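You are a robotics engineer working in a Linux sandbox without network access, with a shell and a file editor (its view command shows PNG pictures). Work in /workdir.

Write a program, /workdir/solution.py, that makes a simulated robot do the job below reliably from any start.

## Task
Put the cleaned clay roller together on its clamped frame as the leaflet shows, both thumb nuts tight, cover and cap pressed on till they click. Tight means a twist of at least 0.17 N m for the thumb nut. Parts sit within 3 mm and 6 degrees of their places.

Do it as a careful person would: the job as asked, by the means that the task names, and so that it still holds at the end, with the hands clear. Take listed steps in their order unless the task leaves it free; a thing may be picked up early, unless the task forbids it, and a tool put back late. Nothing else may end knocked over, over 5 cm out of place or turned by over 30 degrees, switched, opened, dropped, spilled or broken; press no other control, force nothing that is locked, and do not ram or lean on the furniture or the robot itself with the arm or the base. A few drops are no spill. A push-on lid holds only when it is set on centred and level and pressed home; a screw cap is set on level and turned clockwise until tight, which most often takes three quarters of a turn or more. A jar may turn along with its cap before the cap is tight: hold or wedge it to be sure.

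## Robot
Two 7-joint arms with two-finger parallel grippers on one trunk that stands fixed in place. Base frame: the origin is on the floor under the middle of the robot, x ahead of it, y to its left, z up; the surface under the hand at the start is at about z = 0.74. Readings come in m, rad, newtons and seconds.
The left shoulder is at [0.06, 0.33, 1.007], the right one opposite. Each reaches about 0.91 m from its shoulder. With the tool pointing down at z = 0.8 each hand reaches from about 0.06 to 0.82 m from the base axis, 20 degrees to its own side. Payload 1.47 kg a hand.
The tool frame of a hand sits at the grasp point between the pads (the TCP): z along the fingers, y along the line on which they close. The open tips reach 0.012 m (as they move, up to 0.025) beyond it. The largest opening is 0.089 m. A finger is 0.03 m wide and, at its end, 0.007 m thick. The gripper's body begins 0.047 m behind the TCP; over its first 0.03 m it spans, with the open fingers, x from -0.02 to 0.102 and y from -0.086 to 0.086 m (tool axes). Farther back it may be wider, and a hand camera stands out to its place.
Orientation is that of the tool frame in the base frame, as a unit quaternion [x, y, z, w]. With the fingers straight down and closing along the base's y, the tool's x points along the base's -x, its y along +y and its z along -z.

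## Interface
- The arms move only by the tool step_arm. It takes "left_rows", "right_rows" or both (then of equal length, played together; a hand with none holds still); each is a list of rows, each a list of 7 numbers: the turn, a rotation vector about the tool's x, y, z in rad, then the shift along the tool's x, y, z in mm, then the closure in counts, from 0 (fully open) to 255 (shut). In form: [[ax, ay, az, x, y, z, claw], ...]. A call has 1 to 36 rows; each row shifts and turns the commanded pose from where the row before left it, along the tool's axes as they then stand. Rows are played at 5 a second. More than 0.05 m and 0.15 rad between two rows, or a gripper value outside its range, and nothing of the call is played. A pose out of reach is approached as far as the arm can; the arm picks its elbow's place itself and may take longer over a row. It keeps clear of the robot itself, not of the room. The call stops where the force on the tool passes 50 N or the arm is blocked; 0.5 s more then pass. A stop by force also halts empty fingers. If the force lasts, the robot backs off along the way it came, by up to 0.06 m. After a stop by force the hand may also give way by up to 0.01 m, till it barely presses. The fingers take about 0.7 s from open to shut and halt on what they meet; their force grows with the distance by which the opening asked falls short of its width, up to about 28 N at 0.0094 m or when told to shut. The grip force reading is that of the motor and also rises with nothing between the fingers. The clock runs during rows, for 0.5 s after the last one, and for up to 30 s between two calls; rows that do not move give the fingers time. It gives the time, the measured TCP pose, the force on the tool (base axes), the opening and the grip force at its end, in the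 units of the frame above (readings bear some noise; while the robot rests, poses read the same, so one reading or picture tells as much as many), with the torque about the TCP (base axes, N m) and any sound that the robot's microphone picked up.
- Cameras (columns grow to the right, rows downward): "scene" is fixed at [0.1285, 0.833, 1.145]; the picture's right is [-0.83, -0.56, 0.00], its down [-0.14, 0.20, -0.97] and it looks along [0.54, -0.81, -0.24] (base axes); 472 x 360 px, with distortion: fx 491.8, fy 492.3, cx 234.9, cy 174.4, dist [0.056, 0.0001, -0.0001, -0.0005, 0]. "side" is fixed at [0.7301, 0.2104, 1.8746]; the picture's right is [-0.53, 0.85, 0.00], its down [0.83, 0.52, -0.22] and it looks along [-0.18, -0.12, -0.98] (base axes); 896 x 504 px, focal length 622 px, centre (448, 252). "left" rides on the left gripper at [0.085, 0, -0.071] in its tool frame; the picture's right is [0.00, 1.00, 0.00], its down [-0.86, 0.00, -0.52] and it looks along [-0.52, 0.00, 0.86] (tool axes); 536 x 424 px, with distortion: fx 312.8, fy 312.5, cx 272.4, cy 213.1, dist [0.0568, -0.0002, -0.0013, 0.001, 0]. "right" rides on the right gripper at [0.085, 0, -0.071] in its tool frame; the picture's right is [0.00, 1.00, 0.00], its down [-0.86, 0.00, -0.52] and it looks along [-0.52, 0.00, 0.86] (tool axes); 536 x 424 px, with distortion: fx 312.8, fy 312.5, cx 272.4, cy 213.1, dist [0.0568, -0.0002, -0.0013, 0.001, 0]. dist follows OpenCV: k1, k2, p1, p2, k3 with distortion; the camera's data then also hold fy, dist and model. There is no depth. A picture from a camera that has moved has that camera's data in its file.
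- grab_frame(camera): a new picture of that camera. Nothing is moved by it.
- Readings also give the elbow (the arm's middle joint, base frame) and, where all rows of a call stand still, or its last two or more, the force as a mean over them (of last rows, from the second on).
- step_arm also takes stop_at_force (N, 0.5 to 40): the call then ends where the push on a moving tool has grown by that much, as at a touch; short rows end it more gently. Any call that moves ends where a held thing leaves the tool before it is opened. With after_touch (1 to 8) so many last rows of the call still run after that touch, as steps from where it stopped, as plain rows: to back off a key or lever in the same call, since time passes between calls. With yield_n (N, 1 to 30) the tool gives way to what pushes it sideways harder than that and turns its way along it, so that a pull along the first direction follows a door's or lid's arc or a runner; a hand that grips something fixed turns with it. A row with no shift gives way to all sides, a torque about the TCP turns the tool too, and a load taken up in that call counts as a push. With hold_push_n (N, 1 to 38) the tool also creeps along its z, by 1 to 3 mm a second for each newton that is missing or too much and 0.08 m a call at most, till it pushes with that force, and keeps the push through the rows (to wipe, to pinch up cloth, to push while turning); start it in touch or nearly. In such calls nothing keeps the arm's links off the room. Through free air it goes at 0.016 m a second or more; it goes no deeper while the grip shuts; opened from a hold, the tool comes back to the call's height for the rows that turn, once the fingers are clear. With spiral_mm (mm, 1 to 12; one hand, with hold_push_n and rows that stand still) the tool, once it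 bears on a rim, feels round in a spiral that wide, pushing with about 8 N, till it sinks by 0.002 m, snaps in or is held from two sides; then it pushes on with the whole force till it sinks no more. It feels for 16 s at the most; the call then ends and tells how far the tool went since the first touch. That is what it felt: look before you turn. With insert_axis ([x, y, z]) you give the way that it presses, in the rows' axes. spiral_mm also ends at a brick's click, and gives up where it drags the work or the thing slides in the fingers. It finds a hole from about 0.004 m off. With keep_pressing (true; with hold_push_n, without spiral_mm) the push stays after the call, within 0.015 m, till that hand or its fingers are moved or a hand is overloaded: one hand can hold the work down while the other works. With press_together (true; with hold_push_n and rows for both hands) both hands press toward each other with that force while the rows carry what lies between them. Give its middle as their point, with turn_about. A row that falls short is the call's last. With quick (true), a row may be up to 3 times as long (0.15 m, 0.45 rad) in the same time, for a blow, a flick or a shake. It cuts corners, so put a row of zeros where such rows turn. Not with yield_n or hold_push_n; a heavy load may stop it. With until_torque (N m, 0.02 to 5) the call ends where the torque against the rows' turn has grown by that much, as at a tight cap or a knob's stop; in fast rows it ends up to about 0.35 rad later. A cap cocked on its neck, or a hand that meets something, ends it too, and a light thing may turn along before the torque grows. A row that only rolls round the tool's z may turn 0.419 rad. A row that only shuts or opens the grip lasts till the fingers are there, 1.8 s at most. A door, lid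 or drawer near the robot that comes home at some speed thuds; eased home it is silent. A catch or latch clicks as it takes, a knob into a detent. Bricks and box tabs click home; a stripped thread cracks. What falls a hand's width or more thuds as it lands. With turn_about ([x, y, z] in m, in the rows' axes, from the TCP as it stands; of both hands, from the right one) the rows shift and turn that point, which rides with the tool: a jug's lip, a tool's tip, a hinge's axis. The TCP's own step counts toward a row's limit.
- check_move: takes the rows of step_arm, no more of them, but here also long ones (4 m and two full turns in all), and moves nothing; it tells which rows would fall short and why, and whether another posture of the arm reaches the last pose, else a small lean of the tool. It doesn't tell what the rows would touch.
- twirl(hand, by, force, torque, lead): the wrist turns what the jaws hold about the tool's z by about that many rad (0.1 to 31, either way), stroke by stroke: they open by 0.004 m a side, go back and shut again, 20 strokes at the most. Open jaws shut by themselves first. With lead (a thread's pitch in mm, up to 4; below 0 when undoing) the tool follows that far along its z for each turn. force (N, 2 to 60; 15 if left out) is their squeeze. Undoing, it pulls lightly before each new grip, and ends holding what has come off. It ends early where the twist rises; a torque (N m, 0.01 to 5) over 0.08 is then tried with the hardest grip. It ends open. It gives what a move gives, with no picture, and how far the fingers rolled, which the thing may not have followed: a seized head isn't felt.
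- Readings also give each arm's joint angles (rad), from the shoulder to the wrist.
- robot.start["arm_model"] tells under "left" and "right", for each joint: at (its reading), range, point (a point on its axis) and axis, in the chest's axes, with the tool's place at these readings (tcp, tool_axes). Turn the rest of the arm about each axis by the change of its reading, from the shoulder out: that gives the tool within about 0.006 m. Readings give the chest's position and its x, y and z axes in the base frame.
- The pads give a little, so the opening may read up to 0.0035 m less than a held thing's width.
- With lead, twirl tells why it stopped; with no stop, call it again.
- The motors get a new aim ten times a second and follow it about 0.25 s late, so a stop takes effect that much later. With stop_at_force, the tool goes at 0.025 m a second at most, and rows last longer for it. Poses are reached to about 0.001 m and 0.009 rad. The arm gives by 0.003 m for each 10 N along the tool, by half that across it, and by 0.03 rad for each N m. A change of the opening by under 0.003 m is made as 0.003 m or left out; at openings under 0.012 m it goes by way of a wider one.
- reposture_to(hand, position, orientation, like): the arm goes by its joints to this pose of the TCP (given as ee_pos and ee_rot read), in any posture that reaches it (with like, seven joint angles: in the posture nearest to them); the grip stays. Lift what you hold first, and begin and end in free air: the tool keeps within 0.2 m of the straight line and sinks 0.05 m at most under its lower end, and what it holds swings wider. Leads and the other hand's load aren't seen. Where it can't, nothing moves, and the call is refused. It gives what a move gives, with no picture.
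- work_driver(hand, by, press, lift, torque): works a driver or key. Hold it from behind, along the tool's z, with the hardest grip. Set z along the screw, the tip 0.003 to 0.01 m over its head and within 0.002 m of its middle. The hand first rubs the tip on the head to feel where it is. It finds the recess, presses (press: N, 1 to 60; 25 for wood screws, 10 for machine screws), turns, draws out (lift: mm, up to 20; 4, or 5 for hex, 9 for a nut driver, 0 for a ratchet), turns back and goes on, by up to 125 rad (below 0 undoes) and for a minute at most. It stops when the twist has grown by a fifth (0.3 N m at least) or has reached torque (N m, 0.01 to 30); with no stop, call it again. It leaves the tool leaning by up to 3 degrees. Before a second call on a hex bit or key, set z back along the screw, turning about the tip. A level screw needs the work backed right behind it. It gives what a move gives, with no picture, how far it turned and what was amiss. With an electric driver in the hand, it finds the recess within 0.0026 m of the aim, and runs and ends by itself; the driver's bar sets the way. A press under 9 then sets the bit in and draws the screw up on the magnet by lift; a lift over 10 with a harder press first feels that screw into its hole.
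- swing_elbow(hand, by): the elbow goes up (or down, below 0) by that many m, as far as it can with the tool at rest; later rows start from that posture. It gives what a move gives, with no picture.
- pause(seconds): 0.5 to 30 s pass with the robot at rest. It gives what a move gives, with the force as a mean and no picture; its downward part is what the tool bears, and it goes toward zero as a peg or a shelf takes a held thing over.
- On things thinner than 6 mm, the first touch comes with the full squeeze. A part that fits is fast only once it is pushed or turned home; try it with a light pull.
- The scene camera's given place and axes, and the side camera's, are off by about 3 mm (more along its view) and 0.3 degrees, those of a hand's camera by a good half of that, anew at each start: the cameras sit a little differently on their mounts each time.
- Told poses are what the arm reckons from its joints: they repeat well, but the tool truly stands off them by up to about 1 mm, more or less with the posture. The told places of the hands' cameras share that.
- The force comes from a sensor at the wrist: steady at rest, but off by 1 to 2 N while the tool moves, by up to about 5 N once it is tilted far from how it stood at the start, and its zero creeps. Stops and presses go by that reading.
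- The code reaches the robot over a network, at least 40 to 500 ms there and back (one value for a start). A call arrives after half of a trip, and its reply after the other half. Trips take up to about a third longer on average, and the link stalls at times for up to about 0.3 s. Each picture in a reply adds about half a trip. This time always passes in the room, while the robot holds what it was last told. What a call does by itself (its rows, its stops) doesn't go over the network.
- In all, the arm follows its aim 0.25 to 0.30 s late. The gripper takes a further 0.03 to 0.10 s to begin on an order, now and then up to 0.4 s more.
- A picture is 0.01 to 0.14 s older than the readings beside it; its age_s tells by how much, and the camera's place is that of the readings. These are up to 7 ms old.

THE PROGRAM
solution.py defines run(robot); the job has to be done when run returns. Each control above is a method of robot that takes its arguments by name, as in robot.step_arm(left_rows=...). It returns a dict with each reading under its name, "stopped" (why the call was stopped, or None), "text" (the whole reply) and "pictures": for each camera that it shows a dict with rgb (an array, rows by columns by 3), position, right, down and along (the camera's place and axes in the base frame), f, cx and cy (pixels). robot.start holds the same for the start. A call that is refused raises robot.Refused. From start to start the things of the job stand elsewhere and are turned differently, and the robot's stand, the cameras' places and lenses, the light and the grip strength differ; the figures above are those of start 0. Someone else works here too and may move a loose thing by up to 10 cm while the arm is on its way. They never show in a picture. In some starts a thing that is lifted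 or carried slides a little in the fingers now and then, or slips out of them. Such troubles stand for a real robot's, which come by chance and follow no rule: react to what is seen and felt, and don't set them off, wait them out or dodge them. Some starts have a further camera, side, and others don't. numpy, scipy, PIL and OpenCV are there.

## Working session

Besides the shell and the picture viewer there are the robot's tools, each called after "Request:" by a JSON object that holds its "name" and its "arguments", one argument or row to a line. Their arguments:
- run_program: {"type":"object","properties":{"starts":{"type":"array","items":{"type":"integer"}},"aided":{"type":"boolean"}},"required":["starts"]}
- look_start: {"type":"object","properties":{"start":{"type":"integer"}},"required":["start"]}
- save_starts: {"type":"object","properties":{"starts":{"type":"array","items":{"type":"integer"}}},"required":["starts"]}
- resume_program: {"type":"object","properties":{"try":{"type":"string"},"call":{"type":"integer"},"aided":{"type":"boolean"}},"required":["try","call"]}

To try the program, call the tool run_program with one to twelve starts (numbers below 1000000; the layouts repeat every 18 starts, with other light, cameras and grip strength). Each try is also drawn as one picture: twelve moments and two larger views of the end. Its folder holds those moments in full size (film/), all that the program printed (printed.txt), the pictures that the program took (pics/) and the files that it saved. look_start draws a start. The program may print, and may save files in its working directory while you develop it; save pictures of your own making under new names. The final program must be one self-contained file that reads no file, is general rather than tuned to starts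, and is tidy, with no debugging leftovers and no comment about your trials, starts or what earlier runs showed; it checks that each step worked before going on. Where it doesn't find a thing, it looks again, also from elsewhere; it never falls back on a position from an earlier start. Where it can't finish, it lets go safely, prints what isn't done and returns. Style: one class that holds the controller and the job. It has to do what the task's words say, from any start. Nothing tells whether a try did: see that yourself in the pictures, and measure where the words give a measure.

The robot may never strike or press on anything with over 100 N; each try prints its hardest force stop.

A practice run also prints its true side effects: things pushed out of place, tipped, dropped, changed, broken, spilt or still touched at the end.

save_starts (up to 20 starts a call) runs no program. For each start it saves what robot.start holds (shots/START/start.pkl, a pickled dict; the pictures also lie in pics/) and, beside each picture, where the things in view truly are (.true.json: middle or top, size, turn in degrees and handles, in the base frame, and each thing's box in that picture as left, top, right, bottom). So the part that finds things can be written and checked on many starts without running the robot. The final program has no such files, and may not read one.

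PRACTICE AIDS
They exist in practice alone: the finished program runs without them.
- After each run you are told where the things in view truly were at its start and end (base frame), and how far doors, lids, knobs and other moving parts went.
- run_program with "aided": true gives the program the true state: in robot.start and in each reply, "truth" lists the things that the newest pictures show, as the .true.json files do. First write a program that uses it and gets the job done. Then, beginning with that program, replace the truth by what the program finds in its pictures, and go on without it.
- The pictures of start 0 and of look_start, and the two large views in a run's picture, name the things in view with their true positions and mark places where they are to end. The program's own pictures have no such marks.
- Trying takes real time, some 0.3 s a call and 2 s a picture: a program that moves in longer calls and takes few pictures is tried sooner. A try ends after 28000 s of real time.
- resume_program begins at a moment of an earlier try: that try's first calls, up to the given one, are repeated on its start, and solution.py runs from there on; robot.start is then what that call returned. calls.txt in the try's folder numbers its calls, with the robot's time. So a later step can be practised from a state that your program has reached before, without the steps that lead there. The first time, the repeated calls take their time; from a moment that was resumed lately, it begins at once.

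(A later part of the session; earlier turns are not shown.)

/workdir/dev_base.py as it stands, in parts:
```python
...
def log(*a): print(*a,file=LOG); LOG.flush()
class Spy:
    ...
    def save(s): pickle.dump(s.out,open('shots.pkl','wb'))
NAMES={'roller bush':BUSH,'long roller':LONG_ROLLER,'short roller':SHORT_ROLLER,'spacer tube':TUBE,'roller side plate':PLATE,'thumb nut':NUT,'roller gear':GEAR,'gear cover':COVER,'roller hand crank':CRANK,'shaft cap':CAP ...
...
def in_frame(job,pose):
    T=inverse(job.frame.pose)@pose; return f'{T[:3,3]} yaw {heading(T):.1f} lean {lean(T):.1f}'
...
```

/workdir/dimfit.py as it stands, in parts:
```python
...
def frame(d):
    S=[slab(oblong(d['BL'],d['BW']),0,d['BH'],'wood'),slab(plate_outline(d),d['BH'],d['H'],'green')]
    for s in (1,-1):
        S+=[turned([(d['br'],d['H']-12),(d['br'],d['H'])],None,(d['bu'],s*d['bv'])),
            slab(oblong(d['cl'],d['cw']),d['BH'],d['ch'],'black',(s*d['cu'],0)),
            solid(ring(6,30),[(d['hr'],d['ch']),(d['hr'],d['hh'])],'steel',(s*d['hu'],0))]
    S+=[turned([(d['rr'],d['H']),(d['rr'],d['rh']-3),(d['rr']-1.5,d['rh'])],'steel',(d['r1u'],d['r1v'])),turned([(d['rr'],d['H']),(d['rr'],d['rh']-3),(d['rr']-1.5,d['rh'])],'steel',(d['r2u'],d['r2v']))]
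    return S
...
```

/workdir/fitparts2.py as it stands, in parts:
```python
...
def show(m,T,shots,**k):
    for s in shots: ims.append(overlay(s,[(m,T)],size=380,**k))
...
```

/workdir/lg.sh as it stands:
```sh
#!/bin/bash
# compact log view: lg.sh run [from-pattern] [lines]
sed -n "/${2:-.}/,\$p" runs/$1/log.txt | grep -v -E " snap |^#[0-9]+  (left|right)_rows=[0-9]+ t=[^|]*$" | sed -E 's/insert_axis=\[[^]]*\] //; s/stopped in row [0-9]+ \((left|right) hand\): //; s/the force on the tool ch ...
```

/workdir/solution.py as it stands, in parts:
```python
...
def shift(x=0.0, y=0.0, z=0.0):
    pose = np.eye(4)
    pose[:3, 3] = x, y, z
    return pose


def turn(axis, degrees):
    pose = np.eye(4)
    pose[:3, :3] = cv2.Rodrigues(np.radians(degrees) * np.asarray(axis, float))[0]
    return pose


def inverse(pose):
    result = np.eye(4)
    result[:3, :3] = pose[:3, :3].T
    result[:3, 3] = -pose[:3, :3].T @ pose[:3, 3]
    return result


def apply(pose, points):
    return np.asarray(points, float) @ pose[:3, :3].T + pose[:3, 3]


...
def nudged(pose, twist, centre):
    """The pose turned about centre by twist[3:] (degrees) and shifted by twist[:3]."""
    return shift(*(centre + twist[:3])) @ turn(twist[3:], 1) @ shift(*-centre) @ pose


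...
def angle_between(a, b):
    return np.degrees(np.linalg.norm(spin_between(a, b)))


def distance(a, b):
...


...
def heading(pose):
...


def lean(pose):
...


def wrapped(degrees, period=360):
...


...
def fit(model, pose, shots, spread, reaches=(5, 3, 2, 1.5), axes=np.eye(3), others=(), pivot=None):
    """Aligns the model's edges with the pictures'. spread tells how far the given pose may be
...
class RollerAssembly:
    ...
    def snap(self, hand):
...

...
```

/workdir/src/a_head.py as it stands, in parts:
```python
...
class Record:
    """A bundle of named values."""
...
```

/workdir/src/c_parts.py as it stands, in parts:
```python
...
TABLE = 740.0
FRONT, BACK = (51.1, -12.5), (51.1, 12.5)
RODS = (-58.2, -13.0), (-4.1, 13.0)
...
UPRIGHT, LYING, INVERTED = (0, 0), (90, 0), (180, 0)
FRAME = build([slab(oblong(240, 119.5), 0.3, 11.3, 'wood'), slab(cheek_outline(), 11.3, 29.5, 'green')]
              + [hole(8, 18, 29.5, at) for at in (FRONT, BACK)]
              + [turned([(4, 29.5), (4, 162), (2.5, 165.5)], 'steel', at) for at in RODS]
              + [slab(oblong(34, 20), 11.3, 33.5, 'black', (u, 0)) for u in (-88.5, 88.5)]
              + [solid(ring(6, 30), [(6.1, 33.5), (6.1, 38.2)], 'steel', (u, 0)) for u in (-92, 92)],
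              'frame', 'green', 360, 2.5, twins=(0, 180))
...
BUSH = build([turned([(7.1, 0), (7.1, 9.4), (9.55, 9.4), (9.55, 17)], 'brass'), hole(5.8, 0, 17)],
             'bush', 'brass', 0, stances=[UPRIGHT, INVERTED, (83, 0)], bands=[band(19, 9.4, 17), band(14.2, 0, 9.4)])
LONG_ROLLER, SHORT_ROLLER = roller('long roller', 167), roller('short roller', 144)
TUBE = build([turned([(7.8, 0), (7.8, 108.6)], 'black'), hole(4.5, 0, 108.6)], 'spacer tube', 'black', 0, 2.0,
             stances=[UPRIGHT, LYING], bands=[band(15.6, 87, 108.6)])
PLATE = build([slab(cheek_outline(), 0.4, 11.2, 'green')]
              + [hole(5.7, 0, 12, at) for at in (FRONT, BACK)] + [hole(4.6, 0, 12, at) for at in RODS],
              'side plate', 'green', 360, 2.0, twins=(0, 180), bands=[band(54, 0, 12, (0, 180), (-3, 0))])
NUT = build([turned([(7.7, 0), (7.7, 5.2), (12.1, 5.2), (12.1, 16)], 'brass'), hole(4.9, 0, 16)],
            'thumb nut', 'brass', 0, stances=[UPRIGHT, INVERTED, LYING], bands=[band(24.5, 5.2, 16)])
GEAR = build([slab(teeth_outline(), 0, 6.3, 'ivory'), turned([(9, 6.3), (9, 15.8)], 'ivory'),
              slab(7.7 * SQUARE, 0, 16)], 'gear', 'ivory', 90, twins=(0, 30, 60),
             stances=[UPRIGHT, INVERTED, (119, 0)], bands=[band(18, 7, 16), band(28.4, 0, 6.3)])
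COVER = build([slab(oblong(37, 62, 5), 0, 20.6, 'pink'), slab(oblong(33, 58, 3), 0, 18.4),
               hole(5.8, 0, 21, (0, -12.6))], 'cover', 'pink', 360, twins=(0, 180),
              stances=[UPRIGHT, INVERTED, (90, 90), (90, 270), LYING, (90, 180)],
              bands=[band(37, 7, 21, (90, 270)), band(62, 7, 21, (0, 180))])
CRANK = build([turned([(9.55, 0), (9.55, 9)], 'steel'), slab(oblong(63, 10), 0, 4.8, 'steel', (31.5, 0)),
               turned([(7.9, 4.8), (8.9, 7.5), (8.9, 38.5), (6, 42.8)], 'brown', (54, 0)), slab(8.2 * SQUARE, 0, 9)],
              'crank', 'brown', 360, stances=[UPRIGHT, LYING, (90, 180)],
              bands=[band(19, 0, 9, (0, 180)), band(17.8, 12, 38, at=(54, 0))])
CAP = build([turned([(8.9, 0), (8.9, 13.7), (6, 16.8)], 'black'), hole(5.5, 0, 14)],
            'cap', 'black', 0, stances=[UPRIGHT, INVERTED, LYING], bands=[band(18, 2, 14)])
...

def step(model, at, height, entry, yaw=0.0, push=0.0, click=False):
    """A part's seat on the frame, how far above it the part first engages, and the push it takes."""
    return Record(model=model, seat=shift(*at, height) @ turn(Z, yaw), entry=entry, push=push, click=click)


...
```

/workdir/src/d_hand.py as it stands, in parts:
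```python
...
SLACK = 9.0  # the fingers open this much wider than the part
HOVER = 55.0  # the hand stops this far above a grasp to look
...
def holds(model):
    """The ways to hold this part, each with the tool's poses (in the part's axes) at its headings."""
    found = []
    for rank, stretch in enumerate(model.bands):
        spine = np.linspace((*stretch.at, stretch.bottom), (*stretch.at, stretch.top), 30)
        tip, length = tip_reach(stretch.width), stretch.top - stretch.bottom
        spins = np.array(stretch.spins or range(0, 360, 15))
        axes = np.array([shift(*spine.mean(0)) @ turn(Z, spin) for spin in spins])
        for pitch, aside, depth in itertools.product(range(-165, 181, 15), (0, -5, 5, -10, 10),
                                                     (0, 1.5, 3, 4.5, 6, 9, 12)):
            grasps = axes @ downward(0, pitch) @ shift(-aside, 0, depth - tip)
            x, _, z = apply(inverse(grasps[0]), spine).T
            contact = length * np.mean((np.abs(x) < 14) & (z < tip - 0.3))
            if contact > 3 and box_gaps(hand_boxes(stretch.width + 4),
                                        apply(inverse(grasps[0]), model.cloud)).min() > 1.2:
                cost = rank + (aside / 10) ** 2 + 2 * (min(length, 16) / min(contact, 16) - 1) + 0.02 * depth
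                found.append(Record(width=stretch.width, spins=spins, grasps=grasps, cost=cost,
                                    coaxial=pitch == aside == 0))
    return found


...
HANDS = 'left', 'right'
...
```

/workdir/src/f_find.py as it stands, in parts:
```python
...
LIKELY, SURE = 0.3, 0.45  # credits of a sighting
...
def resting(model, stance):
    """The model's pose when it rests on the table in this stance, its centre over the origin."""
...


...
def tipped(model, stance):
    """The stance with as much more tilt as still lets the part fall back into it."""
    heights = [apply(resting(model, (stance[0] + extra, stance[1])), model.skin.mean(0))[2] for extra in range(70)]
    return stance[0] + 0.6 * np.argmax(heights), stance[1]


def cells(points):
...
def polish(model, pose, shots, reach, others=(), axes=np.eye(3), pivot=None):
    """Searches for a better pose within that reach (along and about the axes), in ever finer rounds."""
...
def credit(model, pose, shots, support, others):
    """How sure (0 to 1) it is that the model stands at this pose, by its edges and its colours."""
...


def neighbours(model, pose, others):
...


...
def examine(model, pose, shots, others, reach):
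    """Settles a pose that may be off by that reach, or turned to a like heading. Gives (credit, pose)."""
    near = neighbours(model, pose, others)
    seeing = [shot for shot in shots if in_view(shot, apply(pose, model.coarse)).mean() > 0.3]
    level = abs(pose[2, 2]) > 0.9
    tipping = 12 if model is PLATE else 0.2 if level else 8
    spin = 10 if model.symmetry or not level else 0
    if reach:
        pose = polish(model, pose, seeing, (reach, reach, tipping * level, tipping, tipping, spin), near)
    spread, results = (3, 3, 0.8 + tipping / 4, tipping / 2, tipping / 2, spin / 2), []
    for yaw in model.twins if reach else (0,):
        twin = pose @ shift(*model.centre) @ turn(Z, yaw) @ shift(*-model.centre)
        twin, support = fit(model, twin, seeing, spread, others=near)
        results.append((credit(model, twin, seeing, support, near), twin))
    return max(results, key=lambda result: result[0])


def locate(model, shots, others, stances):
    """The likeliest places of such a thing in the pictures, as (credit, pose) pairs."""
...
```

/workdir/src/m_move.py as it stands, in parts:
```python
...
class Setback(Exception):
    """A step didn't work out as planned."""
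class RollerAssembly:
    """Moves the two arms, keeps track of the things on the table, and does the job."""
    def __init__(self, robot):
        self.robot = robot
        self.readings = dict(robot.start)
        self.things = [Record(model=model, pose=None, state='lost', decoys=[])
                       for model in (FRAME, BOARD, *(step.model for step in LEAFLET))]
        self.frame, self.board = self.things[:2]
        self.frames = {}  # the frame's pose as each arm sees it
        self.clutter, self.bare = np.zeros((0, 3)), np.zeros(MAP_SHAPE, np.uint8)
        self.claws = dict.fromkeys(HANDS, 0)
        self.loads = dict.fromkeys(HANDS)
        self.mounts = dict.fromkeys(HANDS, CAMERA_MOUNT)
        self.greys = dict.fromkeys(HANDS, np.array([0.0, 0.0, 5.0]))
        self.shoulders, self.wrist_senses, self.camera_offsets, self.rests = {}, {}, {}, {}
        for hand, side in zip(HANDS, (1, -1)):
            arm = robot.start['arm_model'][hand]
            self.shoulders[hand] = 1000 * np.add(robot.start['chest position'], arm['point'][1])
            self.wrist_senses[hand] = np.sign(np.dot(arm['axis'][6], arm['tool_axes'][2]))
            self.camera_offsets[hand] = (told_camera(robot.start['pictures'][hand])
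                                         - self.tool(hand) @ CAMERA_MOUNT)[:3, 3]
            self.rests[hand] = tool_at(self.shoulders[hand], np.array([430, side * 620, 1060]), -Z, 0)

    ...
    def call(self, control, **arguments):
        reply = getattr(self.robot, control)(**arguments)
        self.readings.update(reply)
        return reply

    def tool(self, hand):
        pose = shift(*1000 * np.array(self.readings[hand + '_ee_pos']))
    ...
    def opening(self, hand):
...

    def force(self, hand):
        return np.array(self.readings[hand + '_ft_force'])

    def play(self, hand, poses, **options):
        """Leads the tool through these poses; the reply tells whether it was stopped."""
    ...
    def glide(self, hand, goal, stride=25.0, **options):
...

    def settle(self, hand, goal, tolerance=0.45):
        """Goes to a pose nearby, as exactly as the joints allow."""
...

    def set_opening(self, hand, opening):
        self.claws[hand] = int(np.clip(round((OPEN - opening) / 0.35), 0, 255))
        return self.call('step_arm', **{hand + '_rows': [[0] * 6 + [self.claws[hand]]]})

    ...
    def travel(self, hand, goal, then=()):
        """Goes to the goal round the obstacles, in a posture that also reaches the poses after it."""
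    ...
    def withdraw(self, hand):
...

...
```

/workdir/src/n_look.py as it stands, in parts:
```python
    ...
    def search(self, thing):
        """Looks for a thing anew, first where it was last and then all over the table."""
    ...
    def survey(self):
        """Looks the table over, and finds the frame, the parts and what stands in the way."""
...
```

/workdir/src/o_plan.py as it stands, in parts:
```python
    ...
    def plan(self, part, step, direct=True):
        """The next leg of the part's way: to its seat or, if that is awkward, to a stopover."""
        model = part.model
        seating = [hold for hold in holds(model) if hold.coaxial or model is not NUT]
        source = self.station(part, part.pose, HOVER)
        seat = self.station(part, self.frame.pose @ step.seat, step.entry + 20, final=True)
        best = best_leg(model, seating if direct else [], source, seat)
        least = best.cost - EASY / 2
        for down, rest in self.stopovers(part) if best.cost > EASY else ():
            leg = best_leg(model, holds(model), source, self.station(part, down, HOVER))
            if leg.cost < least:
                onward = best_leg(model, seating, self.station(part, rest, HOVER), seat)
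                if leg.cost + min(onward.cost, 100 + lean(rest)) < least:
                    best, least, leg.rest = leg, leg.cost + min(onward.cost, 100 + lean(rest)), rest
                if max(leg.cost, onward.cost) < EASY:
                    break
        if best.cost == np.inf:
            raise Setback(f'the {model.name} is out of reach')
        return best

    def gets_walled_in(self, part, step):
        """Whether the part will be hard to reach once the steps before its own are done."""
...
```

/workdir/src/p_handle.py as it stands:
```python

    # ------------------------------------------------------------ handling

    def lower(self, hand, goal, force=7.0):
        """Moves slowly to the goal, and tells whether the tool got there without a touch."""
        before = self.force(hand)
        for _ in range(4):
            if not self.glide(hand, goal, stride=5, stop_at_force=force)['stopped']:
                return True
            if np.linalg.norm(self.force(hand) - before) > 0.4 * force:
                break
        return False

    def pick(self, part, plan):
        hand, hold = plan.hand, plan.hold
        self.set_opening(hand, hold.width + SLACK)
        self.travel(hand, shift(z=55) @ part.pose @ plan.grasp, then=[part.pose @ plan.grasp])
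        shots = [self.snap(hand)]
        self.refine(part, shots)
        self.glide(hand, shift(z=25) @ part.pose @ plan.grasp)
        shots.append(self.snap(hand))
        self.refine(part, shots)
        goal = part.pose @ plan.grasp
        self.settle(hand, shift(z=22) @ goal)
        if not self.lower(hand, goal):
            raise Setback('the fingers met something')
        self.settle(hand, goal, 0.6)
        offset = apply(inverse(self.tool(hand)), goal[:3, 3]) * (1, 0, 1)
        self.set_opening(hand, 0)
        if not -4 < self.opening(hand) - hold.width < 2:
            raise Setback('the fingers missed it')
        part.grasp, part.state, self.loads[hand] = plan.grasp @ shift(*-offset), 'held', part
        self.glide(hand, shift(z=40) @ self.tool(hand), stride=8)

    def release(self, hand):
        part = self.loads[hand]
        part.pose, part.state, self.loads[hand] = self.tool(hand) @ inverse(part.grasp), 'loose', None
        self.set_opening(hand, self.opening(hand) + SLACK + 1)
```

```bash
cd /workdir && python3 - <<'EOF'
s=open('src/f_find.py').read()
s=s.replace('''    heights = [apply(resting(model, (stance[0] + extra, stance[1])), model.skin.mean(0))[2] for extra in range(70)]
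    return stance[0] + 0.6 * np.argmax(heights), stance[1]
''','''    heights = [apply(resting(model, (stance[0] + extra, stance[1])), model.skin.mean(0))[2]
               for extra in range(10, 90, 5)]
    return stance[0] + 0.6 * (10 + 5 * np.argmax(np.diff(heights) < 0)), stance[1]
''')
s=s.replace('''        twin, support = fit(model, twin, seeing, spread, others=near)
''','''        twin, support = fit(model, twin, seeing, spread, others=near)
        if not level and not model.symmetry:
            twin = twin @ turn(Z, np.degrees(np.arctan2(-twin[2, 0], twin[2, 1])))
''')
open('src/f_find.py','w').write(s)

s=open('src/d_hand.py').read()
s=s.replace('''cost=cost,
                                    coaxial=pitch == aside == 0))''','''cost=cost,
                                    skew=abs(pitch) + abs(aside) / 10))''')
open('src/d_hand.py','w').write(s)
s=open('src/o_plan.py').read()
s=s.replace("if hold.coaxial or model is not NUT]","if hold.skew <= step.skew]")
open('src/o_plan.py','w').write(s)

s=open('src/c_parts.py').read()
a=s.index('def step(model')
s=s[:a]+'''def step(model, at, height, entry, yaw=0.0, fixing=None):
    """A part's seat on the frame, how far above it the part first engages, and what makes it fast.
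    That sets how far the fingers may be skew to the part's axis."""
    return Record(model=model, seat=shift(*at, height) @ turn(Z, yaw), entry=entry, fixing=fixing,
                  skew={'thread': 0, 'click': 16}.get(fixing, 90))


LEAFLET = [step(BUSH, BACK, 22, 9, fixing='push'), step(BUSH, FRONT, 22, 9, fixing='push'),
           step(LONG_ROLLER, FRONT, 23, 15), step(SHORT_ROLLER, BACK, 23, 15, yaw=15),
           step(TUBE, RODS[1], 30, 136), step(TUBE, RODS[0], 30, 136),
           step(PLATE, (0, 0), 138.5, 51),
           step(NUT, RODS[1], 151, 15, fixing='thread'), step(NUT, RODS[0], 151, 15, fixing='thread'),
           step(GEAR, FRONT, 151, 39), step(GEAR, BACK, 151, 16, yaw=15),
           step(COVER, (FRONT[0], 0), 151, 39, fixing='click'),
           step(CRANK, FRONT, 172, 18),
           step(CAP, FRONT, 181, 9, fixing='click')]
UNSCREWED = 8.0  # how far above its seat a thumb nut meets the thread
'''
s=s.replace("'thumb nut', 'brass', 0, stances=[UPRIGHT, INVERTED, LYING]","'thumb nut', 'brass', 0, stances=[UPRIGHT, INVERTED, LYING, (50, 0)]")
open('src/c_parts.py','w').write(s)

s=open('src/m_move.py').read()
s=s.replace('''        self.readings.update(reply)
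        return reply
''','''        self.readings.update(reply)
        self.clicks += 'snap' in reply['text']
        return reply
''')
s=s.replace("        self.readings = dict(robot.start)\n","        self.readings, self.clicks = dict(robot.start), 0\n")
s=s.replace('''    def force(self, hand):
        return np.array(self.readings[hand + '_ft_force'])

''','')
s=s.replace('''    def set_opening(self, hand, opening):''','''    def rise(self, hand, by):
        return self.glide(hand, shift(z=by) @ self.tool(hand), stride=10)

    def lower(self, hand, height, force=7.0):
        """Goes slowly down to that height or to a touch, and gives the way that is left."""
        tool = self.tool(hand)
        self.glide(hand, shift(z=height - tool[2, 3]) @ tool, stride=5, stop_at_force=force)
        return self.tool(hand)[2, 3] - height

    def push(self, hand, force, poses=None, **options):
        """Presses straight down with that force, standing still or going through these poses."""
        tool = self.tool(hand)
        return self.play(hand, poses or [tool] * 10, hold_push_n=force,
                         insert_axis=[*map(float, -tool[2, :3])], **options)

    def set_opening(self, hand, opening):''')
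open('src/m_move.py','w').write(s)

open('src/p_handle.py','w').write('''
    # ------------------------------------------------------------ handling

    def recheck(self, part, shot):
        """Settles a part's pose from close by; a part that has moved or gone calls for a new plan."""
        model, others, expected = part.model, self.others(part), part.pose
        upended = expected @ shift(*model.centre) @ turn(X, 180) @ shift(*-model.centre)
        found = [examine(model, pose, [shot], others, 5)
                 for pose in ([expected, upended] if INVERTED in model.stances else [expected])]
        if max(score for score, _ in found) < SURE:
            found += locate(model, [shot], others, model.stances)
        score, pose = max(found, key=lambda pair: pair[0])
        if score < LIKELY:
            part.state = 'lost'
            part.decoys.append(apply(expected, model.centre))
            raise Setback(f'the {model.name} is not where it was seen')
        part.pose = pose
        if distance(pose, expected) > 8 or angle_between(pose, expected) > 14:
            raise Setback(f'the {model.name} lies otherwise than planned')

    def pick(self, part, leg):
        hand, model = leg.hand, part.model
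        self.set_opening(hand, leg.width + SLACK)
        goal = part.pose @ leg.grasp
        hover = max(HOVER, apply(part.pose, model.cloud)[:, 2].max() + 40 - goal[2, 3])
        self.travel(hand, shift(z=hover) @ goal, then=[goal])
        shots = [self.snap(hand)]
        self.recheck(part, shots[-1])
        self.glide(hand, shift(z=25) @ part.pose @ leg.grasp, stride=10, stop_at_force=7)
        shots.append(self.snap(hand))
        self.recheck(part, shots[-1])
        part.pose = examine(model, part.pose, shots, self.others(part), 0)[1]
        goal = part.pose @ leg.grasp
        self.settle(hand, shift(z=22) @ goal)
        if self.lower(hand, goal[2, 3]) > 2:
            raise Setback(f'the fingers met something by the {model.name}')
        self.settle(hand, goal, 0.6)
        offset = apply(inverse(self.tool(hand)), goal[:3, 3]) * (1, 0, 1)
        self.set_opening(hand, 0)
        if not -4 < self.opening(hand) - leg.width < 2:
            self.set_opening(hand, leg.width + SLACK)
            raise Setback(f'the fingers missed the {model.name}')
        part.grasp, part.width, part.state = leg.grasp @ shift(*-offset), self.opening(hand), 'held'
        self.loads[hand] = part
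        self.rise(hand, 40)
        self.inspect_load(hand)

    def inspect_load(self, hand):
        """Sees how the part sits in the fingers by now, and gives the picture."""
        part, shot = self.loads[hand], self.snap(hand)
        if self.opening(hand) < part.width - 5:
            raise Setback(f'the {part.model.name} has slipped out')
        model, pose, axes = part.model, shot.tool @ inverse(part.grasp), shot.tool[:3, :3]
        spin, pivot = 3 if model.symmetry else 0, part.grasp[:3, 3]
        slid = polish(model, pose, [shot], (8, 0, 10, 0, 12, 0), axes=axes, pivot=pivot)
        fits = [fit(model, pose, [shot], (2, 0.5, 0.3, 0.3, 1, spin), axes=axes, pivot=pivot),
                fit(model, slid, [shot], (3, 0.5, 3, 0.3, 4, spin), axes=axes, pivot=pivot)]
        pose = fits[int(fits[1][1] > fits[0][1] + 0.06)][0]
        part.grasp = inverse(pose) @ shot.tool
        return shot

    def release(self, hand):
        part = self.loads[hand]
        part.pose, part.state, self.loads[hand] = self.tool(hand) @ inverse(part.grasp), 'loose', None
        self.set_opening(hand, part.width + SLACK + 1)
        self.rise(hand, 35)

    def set_down(self, hand, pose):
        part = self.loads[hand]
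        self.travel(hand, shift(z=45) @ pose @ part.grasp, then=[pose @ part.grasp])
        self.inspect_load(hand)
        goal = pose @ part.grasp
        self.settle(hand, shift(z=22) @ goal)
        self.lower(hand, goal[2, 3] - 1, force=5)
        self.release(hand)

    def free_hands(self):
        """Puts back what the hands hold, or notes that it has been lost."""
        for hand, part in self.loads.items():
            if part and self.opening(hand) > part.width - 5:
                with contextlib.suppress(Setback, self.robot.Refused):
                    self.set_down(hand, part.pose)
            if self.loads[hand]:
                if self.opening(hand) > part.width - 5:
                    self.lower(hand, TABLE)
                self.release(hand)
                part.state = 'lost'

    # ------------------------------------------------------------ fitting

    def slide_in(self, hand, step, goal):
        """Lowers the part onto its seat, feeling for the way where it catches. Tells whether it got there."""
        floor = goal[2, 3] + UNSCREWED * (step.fixing == 'thread')
        self.settle(hand, shift(z=step.entry + 4) @ goal)
        for attempt in range(5):
            if attempt % 2:
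                self.push(hand, 12, [self.tool(hand)] * 3, spiral_mm=3 + attempt // 2)
            elif attempt and step.model.symmetry and step.model is not PLATE:
                tool, axis = self.tool(hand), (self.tool(hand) @ inverse(self.loads[hand].grasp))[:3, 3]
                swing = 12 * attempt if step.model is not COVER else 4
                self.push(hand, 6, [nudged(tool, np.r_[0, 0, 0, 0, 0, swing * np.sin(phase)], axis)
                                    for phase in np.linspace(0, 2 * np.pi, 36)])
            if self.opening(hand) < self.loads[hand].width - 5:
                break
            if self.lower(hand, floor - 4) < 6.3:
                return True
        return False

    def screw_tight(self, hand, goal):
        """Turns the nut down until it is tight; one that binds on its way is taken off again."""
        self.push(hand, 6)
        for _ in range(6):
            reply = self.call('twirl', hand=hand, by=31, force=20, torque=0.24, lead=1.25)
            if 'torque asked for' in reply['text']:
                return True
        return False

    def click_home(self, hand, clicks):
        """Presses ever harder, and tells whether the click was heard."""
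        for force in (16, 24, 32):
            if self.clicks == clicks:
                self.push(hand, force)
        self.rise(hand, 4)
        return self.clicks > clicks

    def is_seated(self, hand, part, step, seat):
        """Looks whether the part sits where it belongs."""
        model, shot = part.model, self.snap(hand)
        others = neighbours(model, seat, self.others(part))
        spread = (1, 1, 1.5, 1, 1, 3 if model.symmetry else 0)
        fits = [fit(model, shift(z=z) @ seat, [shot], spread, others=others) for z in (0, 4, 8, step.entry)]
        part.pose, support = max(fits, key=lambda pair: pair[1] + 0.04 * (pair is fits[0]))
        return distance(part.pose, seat) < 3 and credit(model, part.pose, [shot], support, others) > 0.2

    def install(self, part, step, leg):
        """Takes the held part to its seat, makes it fast, lets go and checks it."""
        hand, place, clicks = leg.hand, inverse(self.frame.pose) @ leg.target, self.clicks
        for _ in range(3):
            goal = self.frames[hand] @ place @ part.grasp
            self.travel(hand, shift(z=step.entry + 22) @ goal, then=[goal])
            shot = self.inspect_load(hand)
            seat = fit(FRAME, self.frames[hand], [shot], (1.5, 1.5, 0.3, 0.1, 0.1, 0.3),
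                       others=[*self.others(self.frame), (part.model, shot.tool @ inverse(part.grasp))])[0] @ place
            goal = seat @ part.grasp
            if self.slide_in(hand, step, goal):
                break
        else:
            raise Setback(f'the {part.model.name} does not go in')
        fast = True
        if step.fixing == 'push':
            self.push(hand, 10)
        elif step.fixing == 'click':
            fast = self.click_home(hand, clicks)
        elif step.fixing == 'thread':
            fast = self.screw_tight(hand, goal)
        self.release(hand)
        if not self.is_seated(hand, part, step, seat) or not fast:
            raise Setback(f'the {part.model.name} is not home')
        part.pose, part.state = self.frame.pose @ place, 'fitted'
''')

open('src/q_job.py','w').write('''
    # ------------------------------------------------------------ the job

    def spare(self, step):
        """The parts for this step that aren't fitted yet."""
        return [thing for thing in self.things if thing.model is step.model and thing.state != 'fitted']

    def advance(self, part, step, direct=True):
        """Takes a part one leg further on its way."""
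        try:
            if part.state == 'lost':
                self.search(part)
            leg = self.plan(part, step, direct)
            self.pick(part, leg)
            if leg.final:
                self.install(part, step, leg)
            else:
                self.set_down(leg.hand, leg.target)
                part.pose = leg.rest
        except (Setback, self.robot.Refused) as trouble:
            print(f'{step.model.name}: {trouble}')
            self.free_hands()

    def fetch_early(self):
        """Brings forward the parts that the growing roller would wall in."""
        for step in LEAFLET:
            for part in self.spare(step):
                for _ in range(3):
                    if part.state == 'lost' or not self.gets_walled_in(part, step):
                        break
                    self.advance(part, step, direct=False)

    def accomplish(self, step):
        seat = self.frame.pose @ step.seat
        for _ in range(12):
            part = min(self.spare(step), key=lambda thing: np.inf if thing.pose is None else distance(thing.pose, seat))
            self.advance(part, step)
            if part.state == 'fitted':
                return
        raise Setback(f'the {step.model.name} could not be fitted')

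    def work(self):
        done = 0
        try:
            self.survey()
            self.fetch_early()
            for step in LEAFLET:
                self.accomplish(step)
                done += 1
            print('The clay roller is put together.')
        except (Setback, self.robot.Refused) as trouble:
            print(f'Stopped: {trouble}. Not fitted:', ', '.join(step.model.name for step in LEAFLET[done:]))
        for hand in HANDS:
            with contextlib.suppress(Setback, self.robot.Refused):
                self.withdraw(hand)


def run(robot):
    RollerAssembly(robot).work()
''')
EOF
cat > dev_log.py <<'EOF'
def _wrap_fn(name,show):
    f=globals()[name]
    def g(*a,**k):
        r=f(*a,**k)
        if _DEPTH[0] and _DEPTH[0][-1] in _SHOW.get(name,()): log('     ',name,show(a,k,r))
        return r
    globals()[name]=g
_DEPTH=[[]]; _SHOW={'examine':('recheck',),'fit':('inspect_load','is_seated','install')}
def _rel(a,k,r):
    ax=k.get('axes',np.eye(3)); pv=k.get('pivot'); pv=a[0].centre if pv is None else pv
    d=(apply(r[0],pv)-apply(a[1],pv))@ax; w=np.degrees(Rotation.from_matrix(r[0][:3,:3]@a[1][:3,:3].T).as_rotvec())@ax
    return f'{a[0].name} {r[1]:.2f} d{d} w{w}'
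_wrap_fn('examine',lambda a,k,r:f'{r[0]:.2f} {apply(r[1],a[0].centre)} yaw {heading(r[1]):.0f} lean {lean(r[1]):.0f}')
_wrap_fn('fit',_rel)
def _truth_of(job,model,pose):
    c=[t for t in job.robot.truth or [] if NAMES.get(t['name']) is model]
    if not c: return 'no truth'
    t=min(c,key=lambda t:np.linalg.norm(np.array(t['centre'])*1000-apply(pose,model.centre)))
    e=apply(pose,model.centre)-np.array(t['centre'])*1000
    return f"ERR {e} yaw {wrapped(heading(pose)-t['yaw'],model.symmetry or 360) if model.symmetry else 0:.1f} lean {lean(pose):.1f} true tilt {t['tilt']} foot {t['foot_top_z'][0]*1000-740:.0f}"
class Dev(RollerAssembly): pass
def _wrap(name,before=None,after=None):
    f=getattr(RollerAssembly,name)
    def g(self,*a,**k):
        _DEPTH[0].append(name); t0=time.time()
        if before: before(self,*a,**k)
        try: r=f(self,*a,**k)
        except Setback as e: log('  !!',name,e); raise
        finally: _DEPTH[0].pop()
        if after: after(self,r,time.time()-t0,*a,**k)
        return r
    setattr(Dev,name,g)
def _tag(s,part,step,direct=True): s.robot.tag=step.model.name; log('=====',LEAFLET.index(step),step.model.name,part.state,'t',s.readings['clock'])
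_wrap('advance',_tag)
_wrap('plan',after=lambda s,r,dt,part,*a,**k:log('  plan',r.hand,f'{r.cost:.1f}','final' if r.final else f'stop {r.target[:3,3]} lean {lean(r.target):.0f}','w',r.width,'tilt',[round(180-lean(q@r.grasp)) for q in (part.pose,r.target)],'yaw',[round(heading(q@r.grasp)) for q in (part.pose,r.target)],f'{dt:.0f}s'))
_wrap('recheck',after=lambda s,r,dt,part,shot:log('  recheck',_truth_of(s,part.model,part.pose)))
def _load(s,r,dt,hand): p=s.loads[hand]; log('  inhand',_truth_of(s,p.model,r.tool@inverse(p.grasp)))
_wrap('inspect_load',after=_load)
_wrap('install'); _wrap('search',after=lambda s,r,dt,t:log('  found',t.model.name,t.pose[:3,3],_truth_of(s,t.model,t.pose)))
_wrap('lower',after=lambda s,r,dt,*a,**k:log(f'  lower left {r:.1f}'))
_wrap('is_seated',after=lambda s,r,dt,hand,part,step,seat:log('  seated',r,(inverse(seat)@part.pose)[:3,3],in_frame(s,part.pose),_truth_of(s,part.model,part.pose)))
_wrap('survey',after=lambda s,r,dt:log('survey',f'{dt:.0f}s',[(t.model.name,t.state if t.pose is None else t.pose[:3,3].round().tolist()) for t in s.things],len(s.clutter)))
def run(robot):
    job=Dev(Spy(robot))
    try: job.work()
    except Exception: log(traceback.format_exc()); print(traceback.format_exc()[-400:])
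    job.robot.save()
EOF
python3 build.py dev_base.py dev_log.py; python3 -m pyflakes solution.py 2>/dev/null | head
```

```text
1591 lines
```

Request:
{"name": "run_program", "arguments": {
  "starts": [7],
  "aided": true
}}

```text
start 7: the program ran to its end; ended at 535 s after 244 calls; force stops 0; side effects: none; picture: runs/012_start7/film.png
truly, at the start (base frame, m): roller bush middle [0.557, 0.101, 0.748], turned 157.0 degrees; long roller middle [0.508, 0.167, 0.83], turned -65.0 degrees; roller gear middle [0.419, -0.354, 0.748], turned -41.0 degrees; roller bush middle [0.28, 0.129, 0.748], turned 1.0 degrees; short roller middle [0.48, 0.228, 0.818], turned -65.0 degrees; roller gear middle [0.541, -0.47, 0.748], turned 64.0 degrees; spacer tube middle [0.452, 0.289, 0.815], turned -65.0 degrees; spacer tube middle [0.361, 0.247, 0.815], turned -65.0 degrees; roller side plate middle [0.516, -0.228, 0.746], turned -177.0 degrees; roller hand crank middle [0.627, -0.016, 0.761], turned -73.0 degrees; thumb nut middle [0.379, 0.026, 0.748], turned -177.0 degrees; thumb nut middle [0.469, -0.313, 0.748], turned -9.0 degrees; gear cover middle [0.401, -0.432, 0.75], turned -88.0 degrees; shaft cap middle [0.335, -0.027, 0.748], turned 155.0 degrees; roller parts board middle [0.435, 0.205, 0.76], turned -65.0 degrees; cheek rest middle [0.56, -0.335, 0.746], turned -90.0 degrees
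truly, at the end (base frame, m): roller bush middle [0.508, -0.107, 0.769], turned 75.0 degrees; long roller middle [0.483, -0.108, 0.847], turned -179.0 degrees; roller gear middle [0.419, -0.354, 0.748], turned -41.0 degrees; roller bush middle [0.483, -0.107, 0.769], turned 150.0 degrees; short roller middle [0.508, -0.107, 0.835], turned 106.0 degrees; roller gear middle [0.541, -0.47, 0.748], turned 64.0 degrees; spacer tube middle [0.482, 0.002, 0.824], turned -120.0 degrees; spacer tube middle [0.508, -0.053, 0.824], turned 149.0 degrees; roller side plate middle [0.458, -0.215, 0.746], turned -177.0 degrees; roller hand crank middle [0.627, -0.016, 0.761], turned -73.0 degrees; thumb nut middle [0.379, 0.026, 0.748], turned -177.0 degrees; thumb nut middle [0.469, -0.313, 0.748], turned -9.0 degrees; gear cover middle [0.401, -0.432, 0.75], turned -88.0 degrees; shaft cap middle [0.335, -0.027, 0.748], turned 155.0 degrees; wrapped clay bar middle [0.385, -0.76, 0.749], turned -82.0 degrees; candle packet middle [0.495, -0.76, 0.749], turned -100.0 degrees
bush: the bush lies otherwise than planned
bush: the bush lies otherwise than planned
side plate: the side plate is not where it was seen
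side plate: the side plate is out of reach
side plate: the side plate is out of reach
side plate: the side plate is out of reach
side plate: the side plate is out of reach
side plate: the side plate is out of reach
side plate: the side plate is out of reach
side plate: the side plate is out of reach
side plate: the side plate is out of reach
side plate: the side plate is out of reach
side plate: the side plate is out of reach
side plate: the side plate is out of reach
Stopped: the side plate could not be fitted. Not fitted: side plate, thumb nut, thumb nut, gear, gear, cover, crank, cap
```

```bash
cd /workdir && ./lg.sh 012_start7 "survey" 175 | cut -c1-200
```

```text
survey 90s [('frame', [495.0, -56.0, 740.0]), ('parts board', [434.0, 205.0, 740.0]), ('bush', [279.0, 129.0, 740.0]), ('bush', [556.0, 100.0, 738.0]), ('long roller', [507.0, 167.0, 746.0]), ('short 
===== 0 bush loose t 74.7
 plan right 1.8 final w 19 tilt [0, 0] yaw [165, 60] 2s
 examine 0.20 [557.15 101.22 747.13] yaw -0 lean 0
 examine 0.30 [557.55 101.03 747.06] yaw 0 lean 180
 examine 0.20 [556.23 101.35 748.83] yaw -0 lean 0
 examine 0.29 [685.54 -96.97 748.52] yaw 0 lean 0
 examine 0.16 [ 687.17 -124.17 748.79] yaw 0 lean 0
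 examine 0.12 [ 680.54 -163.9 748.43] yaw 0 lean 0
 examine 0.32 [557.12 100.51 748.68] yaw -0 lean 180
 examine 0.19 [ 686.21 -109.42 748.28] yaw -0 lean 180
 examine 0.00 [683.31 -58.68 748.5 ] yaw 0 lean 180
 examine 0.19 [ 686.06 -109.44 748.28] yaw -0 lean 180
 examine 0.00 [671.81 -40.58 749.31] yaw 135 lean 83
 examine 0.31 [661.39 -43.13 749.72] yaw 136 lean 90
 examine 0.27 [ 692.02 -159.29 751.84] yaw 136 lean 69
 examine 0.24 [659.58 -51.96 749.6 ] yaw -44 lean 90
 !! recheck the bush lies otherwise than planned
===== 0 bush loose t 113.3
 plan left 5.8 stop [ 335.75 -118.75 754.05] lean 107 w 14.2 tilt [15, 58] yaw [30, -45] 12s
 examine 0.39 [556.5 101.57 748.66] yaw -0 lean 180
 examine 0.18 [558.71 103.66 748.57] yaw 0 lean 0
 examine 0.18 [558.65 103.64 748.5 ] yaw 0 lean 0
 examine 0.18 [558.52 103.57 748.35] yaw 0 lean 0
 examine 0.17 [558.57 103.47 748.4 ] yaw -0 lean 0
 examine 0.09 [549.82 62.07 748.43] yaw 0 lean 0
 examine 0.38 [556.39 101.51 748.53] yaw 0 lean 180
 examine 0.42 [558.58 102.51 749.15] yaw 0 lean 180
 examine 0.39 [556.24 101.45 748.34] yaw -0 lean 180
 examine 0.42 [558.68 102.6 749.32] yaw 0 lean 180
 examine 0.28 [558.07 102.08 749.65] yaw 121 lean 69
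 examine 0.30 [556.84 100.81 747.26] yaw 125 lean 83
 examine 0.21 [559.69 102.8 746.57] yaw -132 lean 86
 examine 0.30 [559.17 103.15 749.86] yaw 113 lean 82
 recheck ERR [1.58 1.51 1.15] yaw 0.0 lean 179.8 true tilt 180 foot 0
#54 r8 saf=7 t=149.1 [572.4 109.8 798.2] F [0.0, 0.0, 0.5] w 23.7
 examine 0.36 [557.78 101.91 749.61] yaw 0 lean 180
 examine 0.18 [560.44 103.56 749.03] yaw -0 lean 0
 examine 0.18 [558.36 102.59 748.98] yaw 0 lean 0
 examine 0.19 [558.16 102.31 748.67] yaw 0 lean 0
 examine 0.19 [558.38 102.06 748.66] yaw -0 lean 0
 examine 0.11 [429.7 128.36 768.37] yaw -0 lean 0
 examine 0.37 [557.03 101.49 748.96] yaw 0 lean 180
 examine 0.45 [559.25 102.81 749.45] yaw 0 lean 180
 examine 0.12 [439.28 126.44 768.38] yaw 0 lean 180
 examine 0.40 [559.01 102.63 749.55] yaw 0 lean 180
 examine 0.30 [556.73 101.13 747.74] yaw 123 lean 87
 examine 0.23 [560.82 103.53 751.45] yaw 114 lean 81
 examine 0.19 [557.1 103.82 751.1 ] yaw -60 lean 95
 examine 0.31 [556.07 100.95 747.21] yaw 121 lean 87
 recheck ERR [2.25 1.81 1.45] yaw 0.0 lean 179.9 true tilt 180 foot 0
#57 r10 saf=7.0 t=154.1 [573.1 111.1 773.6] F [-0.2, -0.2, 0.6] w 23.7
 lower left -0.0
 fit bush 0.46 d[-0.67 -0.64 0.06] w[0.07 0.61 0. ]
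 fit bush 0.67 d[ 0.57 0.16 -2.07] w[-0.03 2.81 0. ]
 inhand ERR [-3.14 -0.83 -2.75] yaw 0.0 lean 175.4 true tilt 180 foot 40
 fit bush 0.63 d[0.21 0.09 0.01] w[-0.01 -0.06 0. ]
 fit bush 0.29 d[ 9.72 0.01 -6.98] w[ 0. -3.21 0. ]
 inhand ERR [ 0.3 -0.23 -3.47] yaw 0.0 lean 107.2 true tilt 112 foot 43
#66 r10 saf=5 t=175.1 [ 329.3 -111.7 781.6] F [-0.3, -0.2, 0.0] w 14.8
 lower left 0.2
===== 0 bush loose t 178.6
 plan left 2.6 stop [ 341.5 -121.45 742.53] lean 21 w 19 tilt [8, 54] yaw [-45, -90] 2s
 examine 0.13 [ 343. -120.94 748.66] yaw 33 lean 70
 examine 0.21 [ 339.91 -117.11 747.74] yaw -151 lean 90
 examine 0.18 [381.42 19.78 748.39] yaw 0 lean 0
 examine 0.25 [ 343.98 -118.99 748.43] yaw 0 lean 0
 examine 0.25 [ 344.06 -119.05 748.54] yaw -0 lean 0
 examine 0.25 [ 343.93 -118.94 748.35] yaw 0 lean 0
 examine 0.23 [ 336.85 -112.38 748.46] yaw -0 lean 180
 examine 0.23 [ 336.72 -112.23 748.2 ] yaw 0 lean 180
 examine 0.23 [ 336.84 -112.36 748.43] yaw -0 lean 180
 examine 0.23 [ 336.86 -112.39 748.47] yaw 0 lean 180
 examine 0.49 [ 337.36 -113.01 749.42] yaw 51 lean 72
 examine 0.49 [ 337.35 -112.99 749.44] yaw 50 lean 72
 examine 0.23 [ 339.65 -115.07 752.15] yaw -50 lean 84
 examine 0.19 [ 341.03 -114.11 752.68] yaw -57 lean 90
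 !! recheck the bush lies otherwise than planned
===== 0 bush loose t 185.8
 plan left 6.1 final w 19 tilt [12, 60] yaw [-40, 45] 2s
 examine 0.51 [ 338.09 -113.39 750.3 ] yaw 51 lean 70
 examine 0.32 [ 339.77 -114.71 750. ] yaw -129 lean 119
 recheck ERR [ 1.09 -0.39 1.3 ] yaw 0.0 lean 70.4 true tilt 75 foot -6
#77 r8 saf=7 t=194.2 [ 352.6 -125.1 798.2] F [0.0, 0.1, 0.4] w 27.8
 examine 0.52 [ 338.61 -114.02 751.13] yaw 51 lean 71
 examine 0.32 [ 343.52 -118.16 753.51] yaw -131 lean 117
 recheck ERR [ 1.61 -1.02 2.13] yaw 0.0 lean 71.2 true tilt 75 foot -6
#83 r10 saf=7.0 t=203.0 [ 353. -125.6 773.3] F [0.0, 0.1, 0.6] w 27.8
 lower left -0.5
 fit bush 0.57 d[0.38 0.02 0.21] w[-0.01 0.68 0. ]
 fit bush 0.77 d[ 4.01 0.05 -1.16] w[-0.03 -5.16 0. ]
 inhand ERR [-0.61 0.89 -0.3 ] yaw 0.0 lean 77.6 true tilt 76 foot 34
 fit bush 0.62 d[-0.56 0.02 -0.16] w[-0.02 0.51 -0. ]
 fit bush 0.60 d[-2.31 0.16 1.64] w[0.02 1.23 0. ]
 inhand ERR [-0.57 0.37 -0.43] yaw 0.0 lean 0.6 true tilt 2 foot 51
 fit frame 0.74 d[1.31 0.24 0.02] w[ 0.04 0. -0.08]
#93 r9 saf=7.0 t=220.2 [ 494. -120.5 803.6] F [-0.6, 0.5, -0.2] w 19.2 | TOUCH
 lower left 11.2
#94 r3 hold_push_n=12 spiral_mm=3 t=235.5 [ 494.8 -120. 794.5] F [-0.9, 0.7, 0.7] w 19.2 | the left tool went since the first touch: [0.0004, 0.0005, -0.0016] it sank and bears again, or is held from 
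#95 r4 saf=7.0 t=237.0 [ 494.8 -120.1 794.4] F [-1.8, 1.4, 4.0] w 19.2
 lower left 2.0
#96 r10 hold_push_n=10 t=239.7 [ 494.8 -120.2 794.3] F [-4.3, 3.0, 9.4] w 19.2
 fit bush 0.76 d[-0.08 -0.79 0.93] w[-0.96 0.9 0. ]
 fit bush 0.73 d[-0.34 -1.2 -1.55] w[-0.95 1.03 0. ]
 fit bush 0.40 d[ 0.18 -0.35 -0.2 ] w[-0.46 0.5 0. ]
 fit bush 0.38 d[ 0. -0.55 0.19] w[-0.89 0.8 -0. ]
 seated True [-0.51 0.81 0.94] [51.83 12.78 22.4 ] yaw -135.3 lean 1.3 ERR [-0.47 -0.5 0.38] yaw 0.0 lean 1.2 true tilt 0 foot 21
===== 1 bush loose t 243.6
 plan left 4.0 final w 19 tilt [15, 15] yaw [30, -180] 4s
 examine 0.53 [279.98 129.51 748.48] yaw 0 lean 0
 examine 0.20 [277.21 128.35 748.49] yaw -0 lean 180
 recheck ERR [-0.02 0.51 0.48] yaw 0.0 lean 0.3 true tilt 0 foot 0
#104 r8 saf=7 t=256.4 [285.6 132.7 802.3] F [-0.2, 0.0, 0.5] w 29.2
 examine 0.52 [279.55 129.53 748.3 ] yaw -0 lean 0
 examine 0.19 [276.89 128.79 748.12] yaw 0 lean 179
 recheck ERR [-0.45 0.53 0.3 ] yaw 0.0 lean 0.3 true tilt 0 foot 0
#110 r10 saf=7.0 t=265.1 [285.7 132.4 777.3] F [-0.1, -0.1, 0.5] w 29.2
 lower left -0.1
 fit bush 0.67 d[0.51 0.17 0.05] w[-0.06 -0.41 -0. ]
 fit bush 0.66 d[ 6.43 0.17 -3.78] w[-0.05 -8.01 -0. ]
 inhand ERR [0.23 0.89 0.6 ] yaw 0.0 lean 0.3 true tilt 1 foot 41
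 fit bush 0.67 d[-0.2 -0.23 0.12] w[-0.01 -0.29 -0. ]
 fit bush 0.70 d[ 3.7 -0.26 -3.4 ] w[-0. -1.77 0. ]
 inhand ERR [-0.78 0.15 -0.17] yaw 0.0 lean 0.1 true tilt 1 foot 50
 fit frame 0.61 d[ 0.8 0.22 -0.13] w[ 0.02 -0.04 0.03]
#125 r8 saf=7.0 t=293.7 [ 475.9 -106.6 798.5] F [-0.2, -0.2, 0.5] w 19.2 | TOUCH
 lower left 4.1
#126 r10 hold_push_n=10 t=296.4 [ 475.9 -106.8 798.4] F [-3.9, 3.8, 9.0] w 19.2
 fit bush 0.86 d[-0.57 -0.37 0.15] w[ 0.39 -0.45 -0. ]
 fit bush 0.26 d[-0.33 -0.09 -0.47] w[ 0.05 0.09 -0. ]
 fit bush 0.27 d[-0.51 -0.25 -0.31] w[ 0.11 -0.16 0. ]
 fit bush 0.26 d[-0.77 -0.21 -0.97] w[ 0.03 -0.25 -0. ]
 seated True [0.28 0.53 0.16] [ 51.17 -12.88 21.49] yaw -120.1 lean 0.6 ERR [-1.34 -0.1 -0.54] yaw 0.0 lean 0.8 true tilt 0 foot 21
===== 2 long roller loose t 300.3
 plan left 0.3 final w 22 tilt [0, 0] yaw [-6, -120] 0s
 examine 0.69 [506.78 167.49 828.72] yaw -64 lean 0
 recheck ERR [-1.22 0.49 -1.28] yaw 0.6 lean 0.0 true tilt 0 foot 6
#135 r12 saf=7 t=315.7 [507. 168. 894.2] F [0.0, 0.2, 0.4] w 29.6
 examine 0.64 [506.55 167.29 828.45] yaw -65 lean 0
 recheck ERR [-1.45 0.29 -1.55] yaw 0.5 lean 0.1 true tilt 0 foot 6
#138 r10 saf=7.0 t=320.1 [506.3 167.4 868.5] F [0.0, 0.0, 0.5] w 29.6
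 lower left -0.5
 fit long roller 0.81 d[-0.97 0.04 0.01] w[0.21 0.35 1.13]
 fit long roller 0.81 d[ 2.65 0.01 -2.39] w[0.2 0.47 1.64]
 inhand ERR [-1.7 0.24 -0.83] yaw -0.9 lean 0.5 true tilt 0 foot 45
 fit long roller 0.77 d[ 0.32 -0. -0.08] w[-0.03 0.01 0. ]
 fit long roller 0.77 d[ 4.49 -0. -2.63] w[-0.03 -1.51 -0.01]
 inhand ERR [ 0.29 1.37 -1.14] yaw -1.0 lean 0.1 true tilt 0 foot 60
 fit frame 0.68 d[ 1.32 0.98 -0.17] w[ 0.05 0.07 -0.07]
#146 r10 saf=7.0 t=334.6 [ 482.8 -107. 885.7] F [0.3, -0.1, -1.9] w 21.5 | TOUCH
 lower left 4.6
 fit long roller 0.68 d[ 0.1 -0.66 0.69] w[ 0.36 -0.24 0.46]
 fit long roller 0.60 d[-0.03 -0.92 -0.57] w[-0.03 -0.05 1.06]
 fit long roller 0.52 d[ 0.09 -0.72 0.54] w[-0.07 -0.01 0.71]
 fit long roller 0.49 d[ 0.12 -0.66 0.14] w[ 0.08 -0.08 1.01]
 seated True [-0.45 0.14 0.7 ] [ 50.18 -11.62 22.97] yaw -89.8 lean 0.5 ERR [-0.28 1.14 -1.06] yaw -0.6 lean 0.6 true tilt 0 foot 23
===== 3 short roller loose t 338.1
 plan right 1.6 final w 22 tilt [15, 15] yaw [177, -15] 0s
#154 reposture_to t=351.8 [ 429.7 619.7 1059.7] F [0.0, 0.1, 0.5] w 31.1 q [-24, -2, -14, 104, -1, 78, 0]
 examine 0.53 [480.24 227.7 817.98] yaw -64 lean 0
 recheck ERR [ 0.24 -0.3 -0.02] yaw 1.2 lean 0.2 true tilt 0 foot 6
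#159 r10 saf=7 t=367.1 [471.4 228.1 889.7] F [-0.4, -0.1, 0.1] w 31.4
 examine 0.54 [480.34 228. 818.04] yaw -64 lean 0
 recheck ERR [0.34 0. 0.04] yaw 0.7 lean 0.1 true tilt 0 foot 6
#164 r10 saf=7.0 t=374.4 [472.3 229.1 865. ] F [-0.4, 0.2, -0.2] w 31.4
 lower left -0.2
 fit short roller 0.82 d[-1.51 -0.05 0.17] w[-0.11 0.79 0.36]
 fit short roller 0.65 d[-0.73 0.06 0.83] w[-0.06 0.7 0.83]
 inhand ERR [1.19 0.22 0.64] yaw -1.4 lean 0.9 true tilt 0 foot 46
 fit short roller 0.68 d[ 0.29 -0.08 0.08] w[-0.14 -0.21 -0.27]
 fit short roller 0.38 d[-0.81 0.42 1.05] w[-0.12 -0.23 1.23]
 inhand ERR [-0.73 0.28 -0.14] yaw -0.8 lean 0.2 true tilt 1 foot 59
 fit frame 0.72 d[-0.34 0.48 -0.28] w[-0.03 0.03 0.01]
#177 r10 saf=7.0 t=400.0 [ 517.3 -109.6 882.5] F [-1.6, 0.3, -0.8] w 21.5 | TOUCH
 lower left 4.6
```

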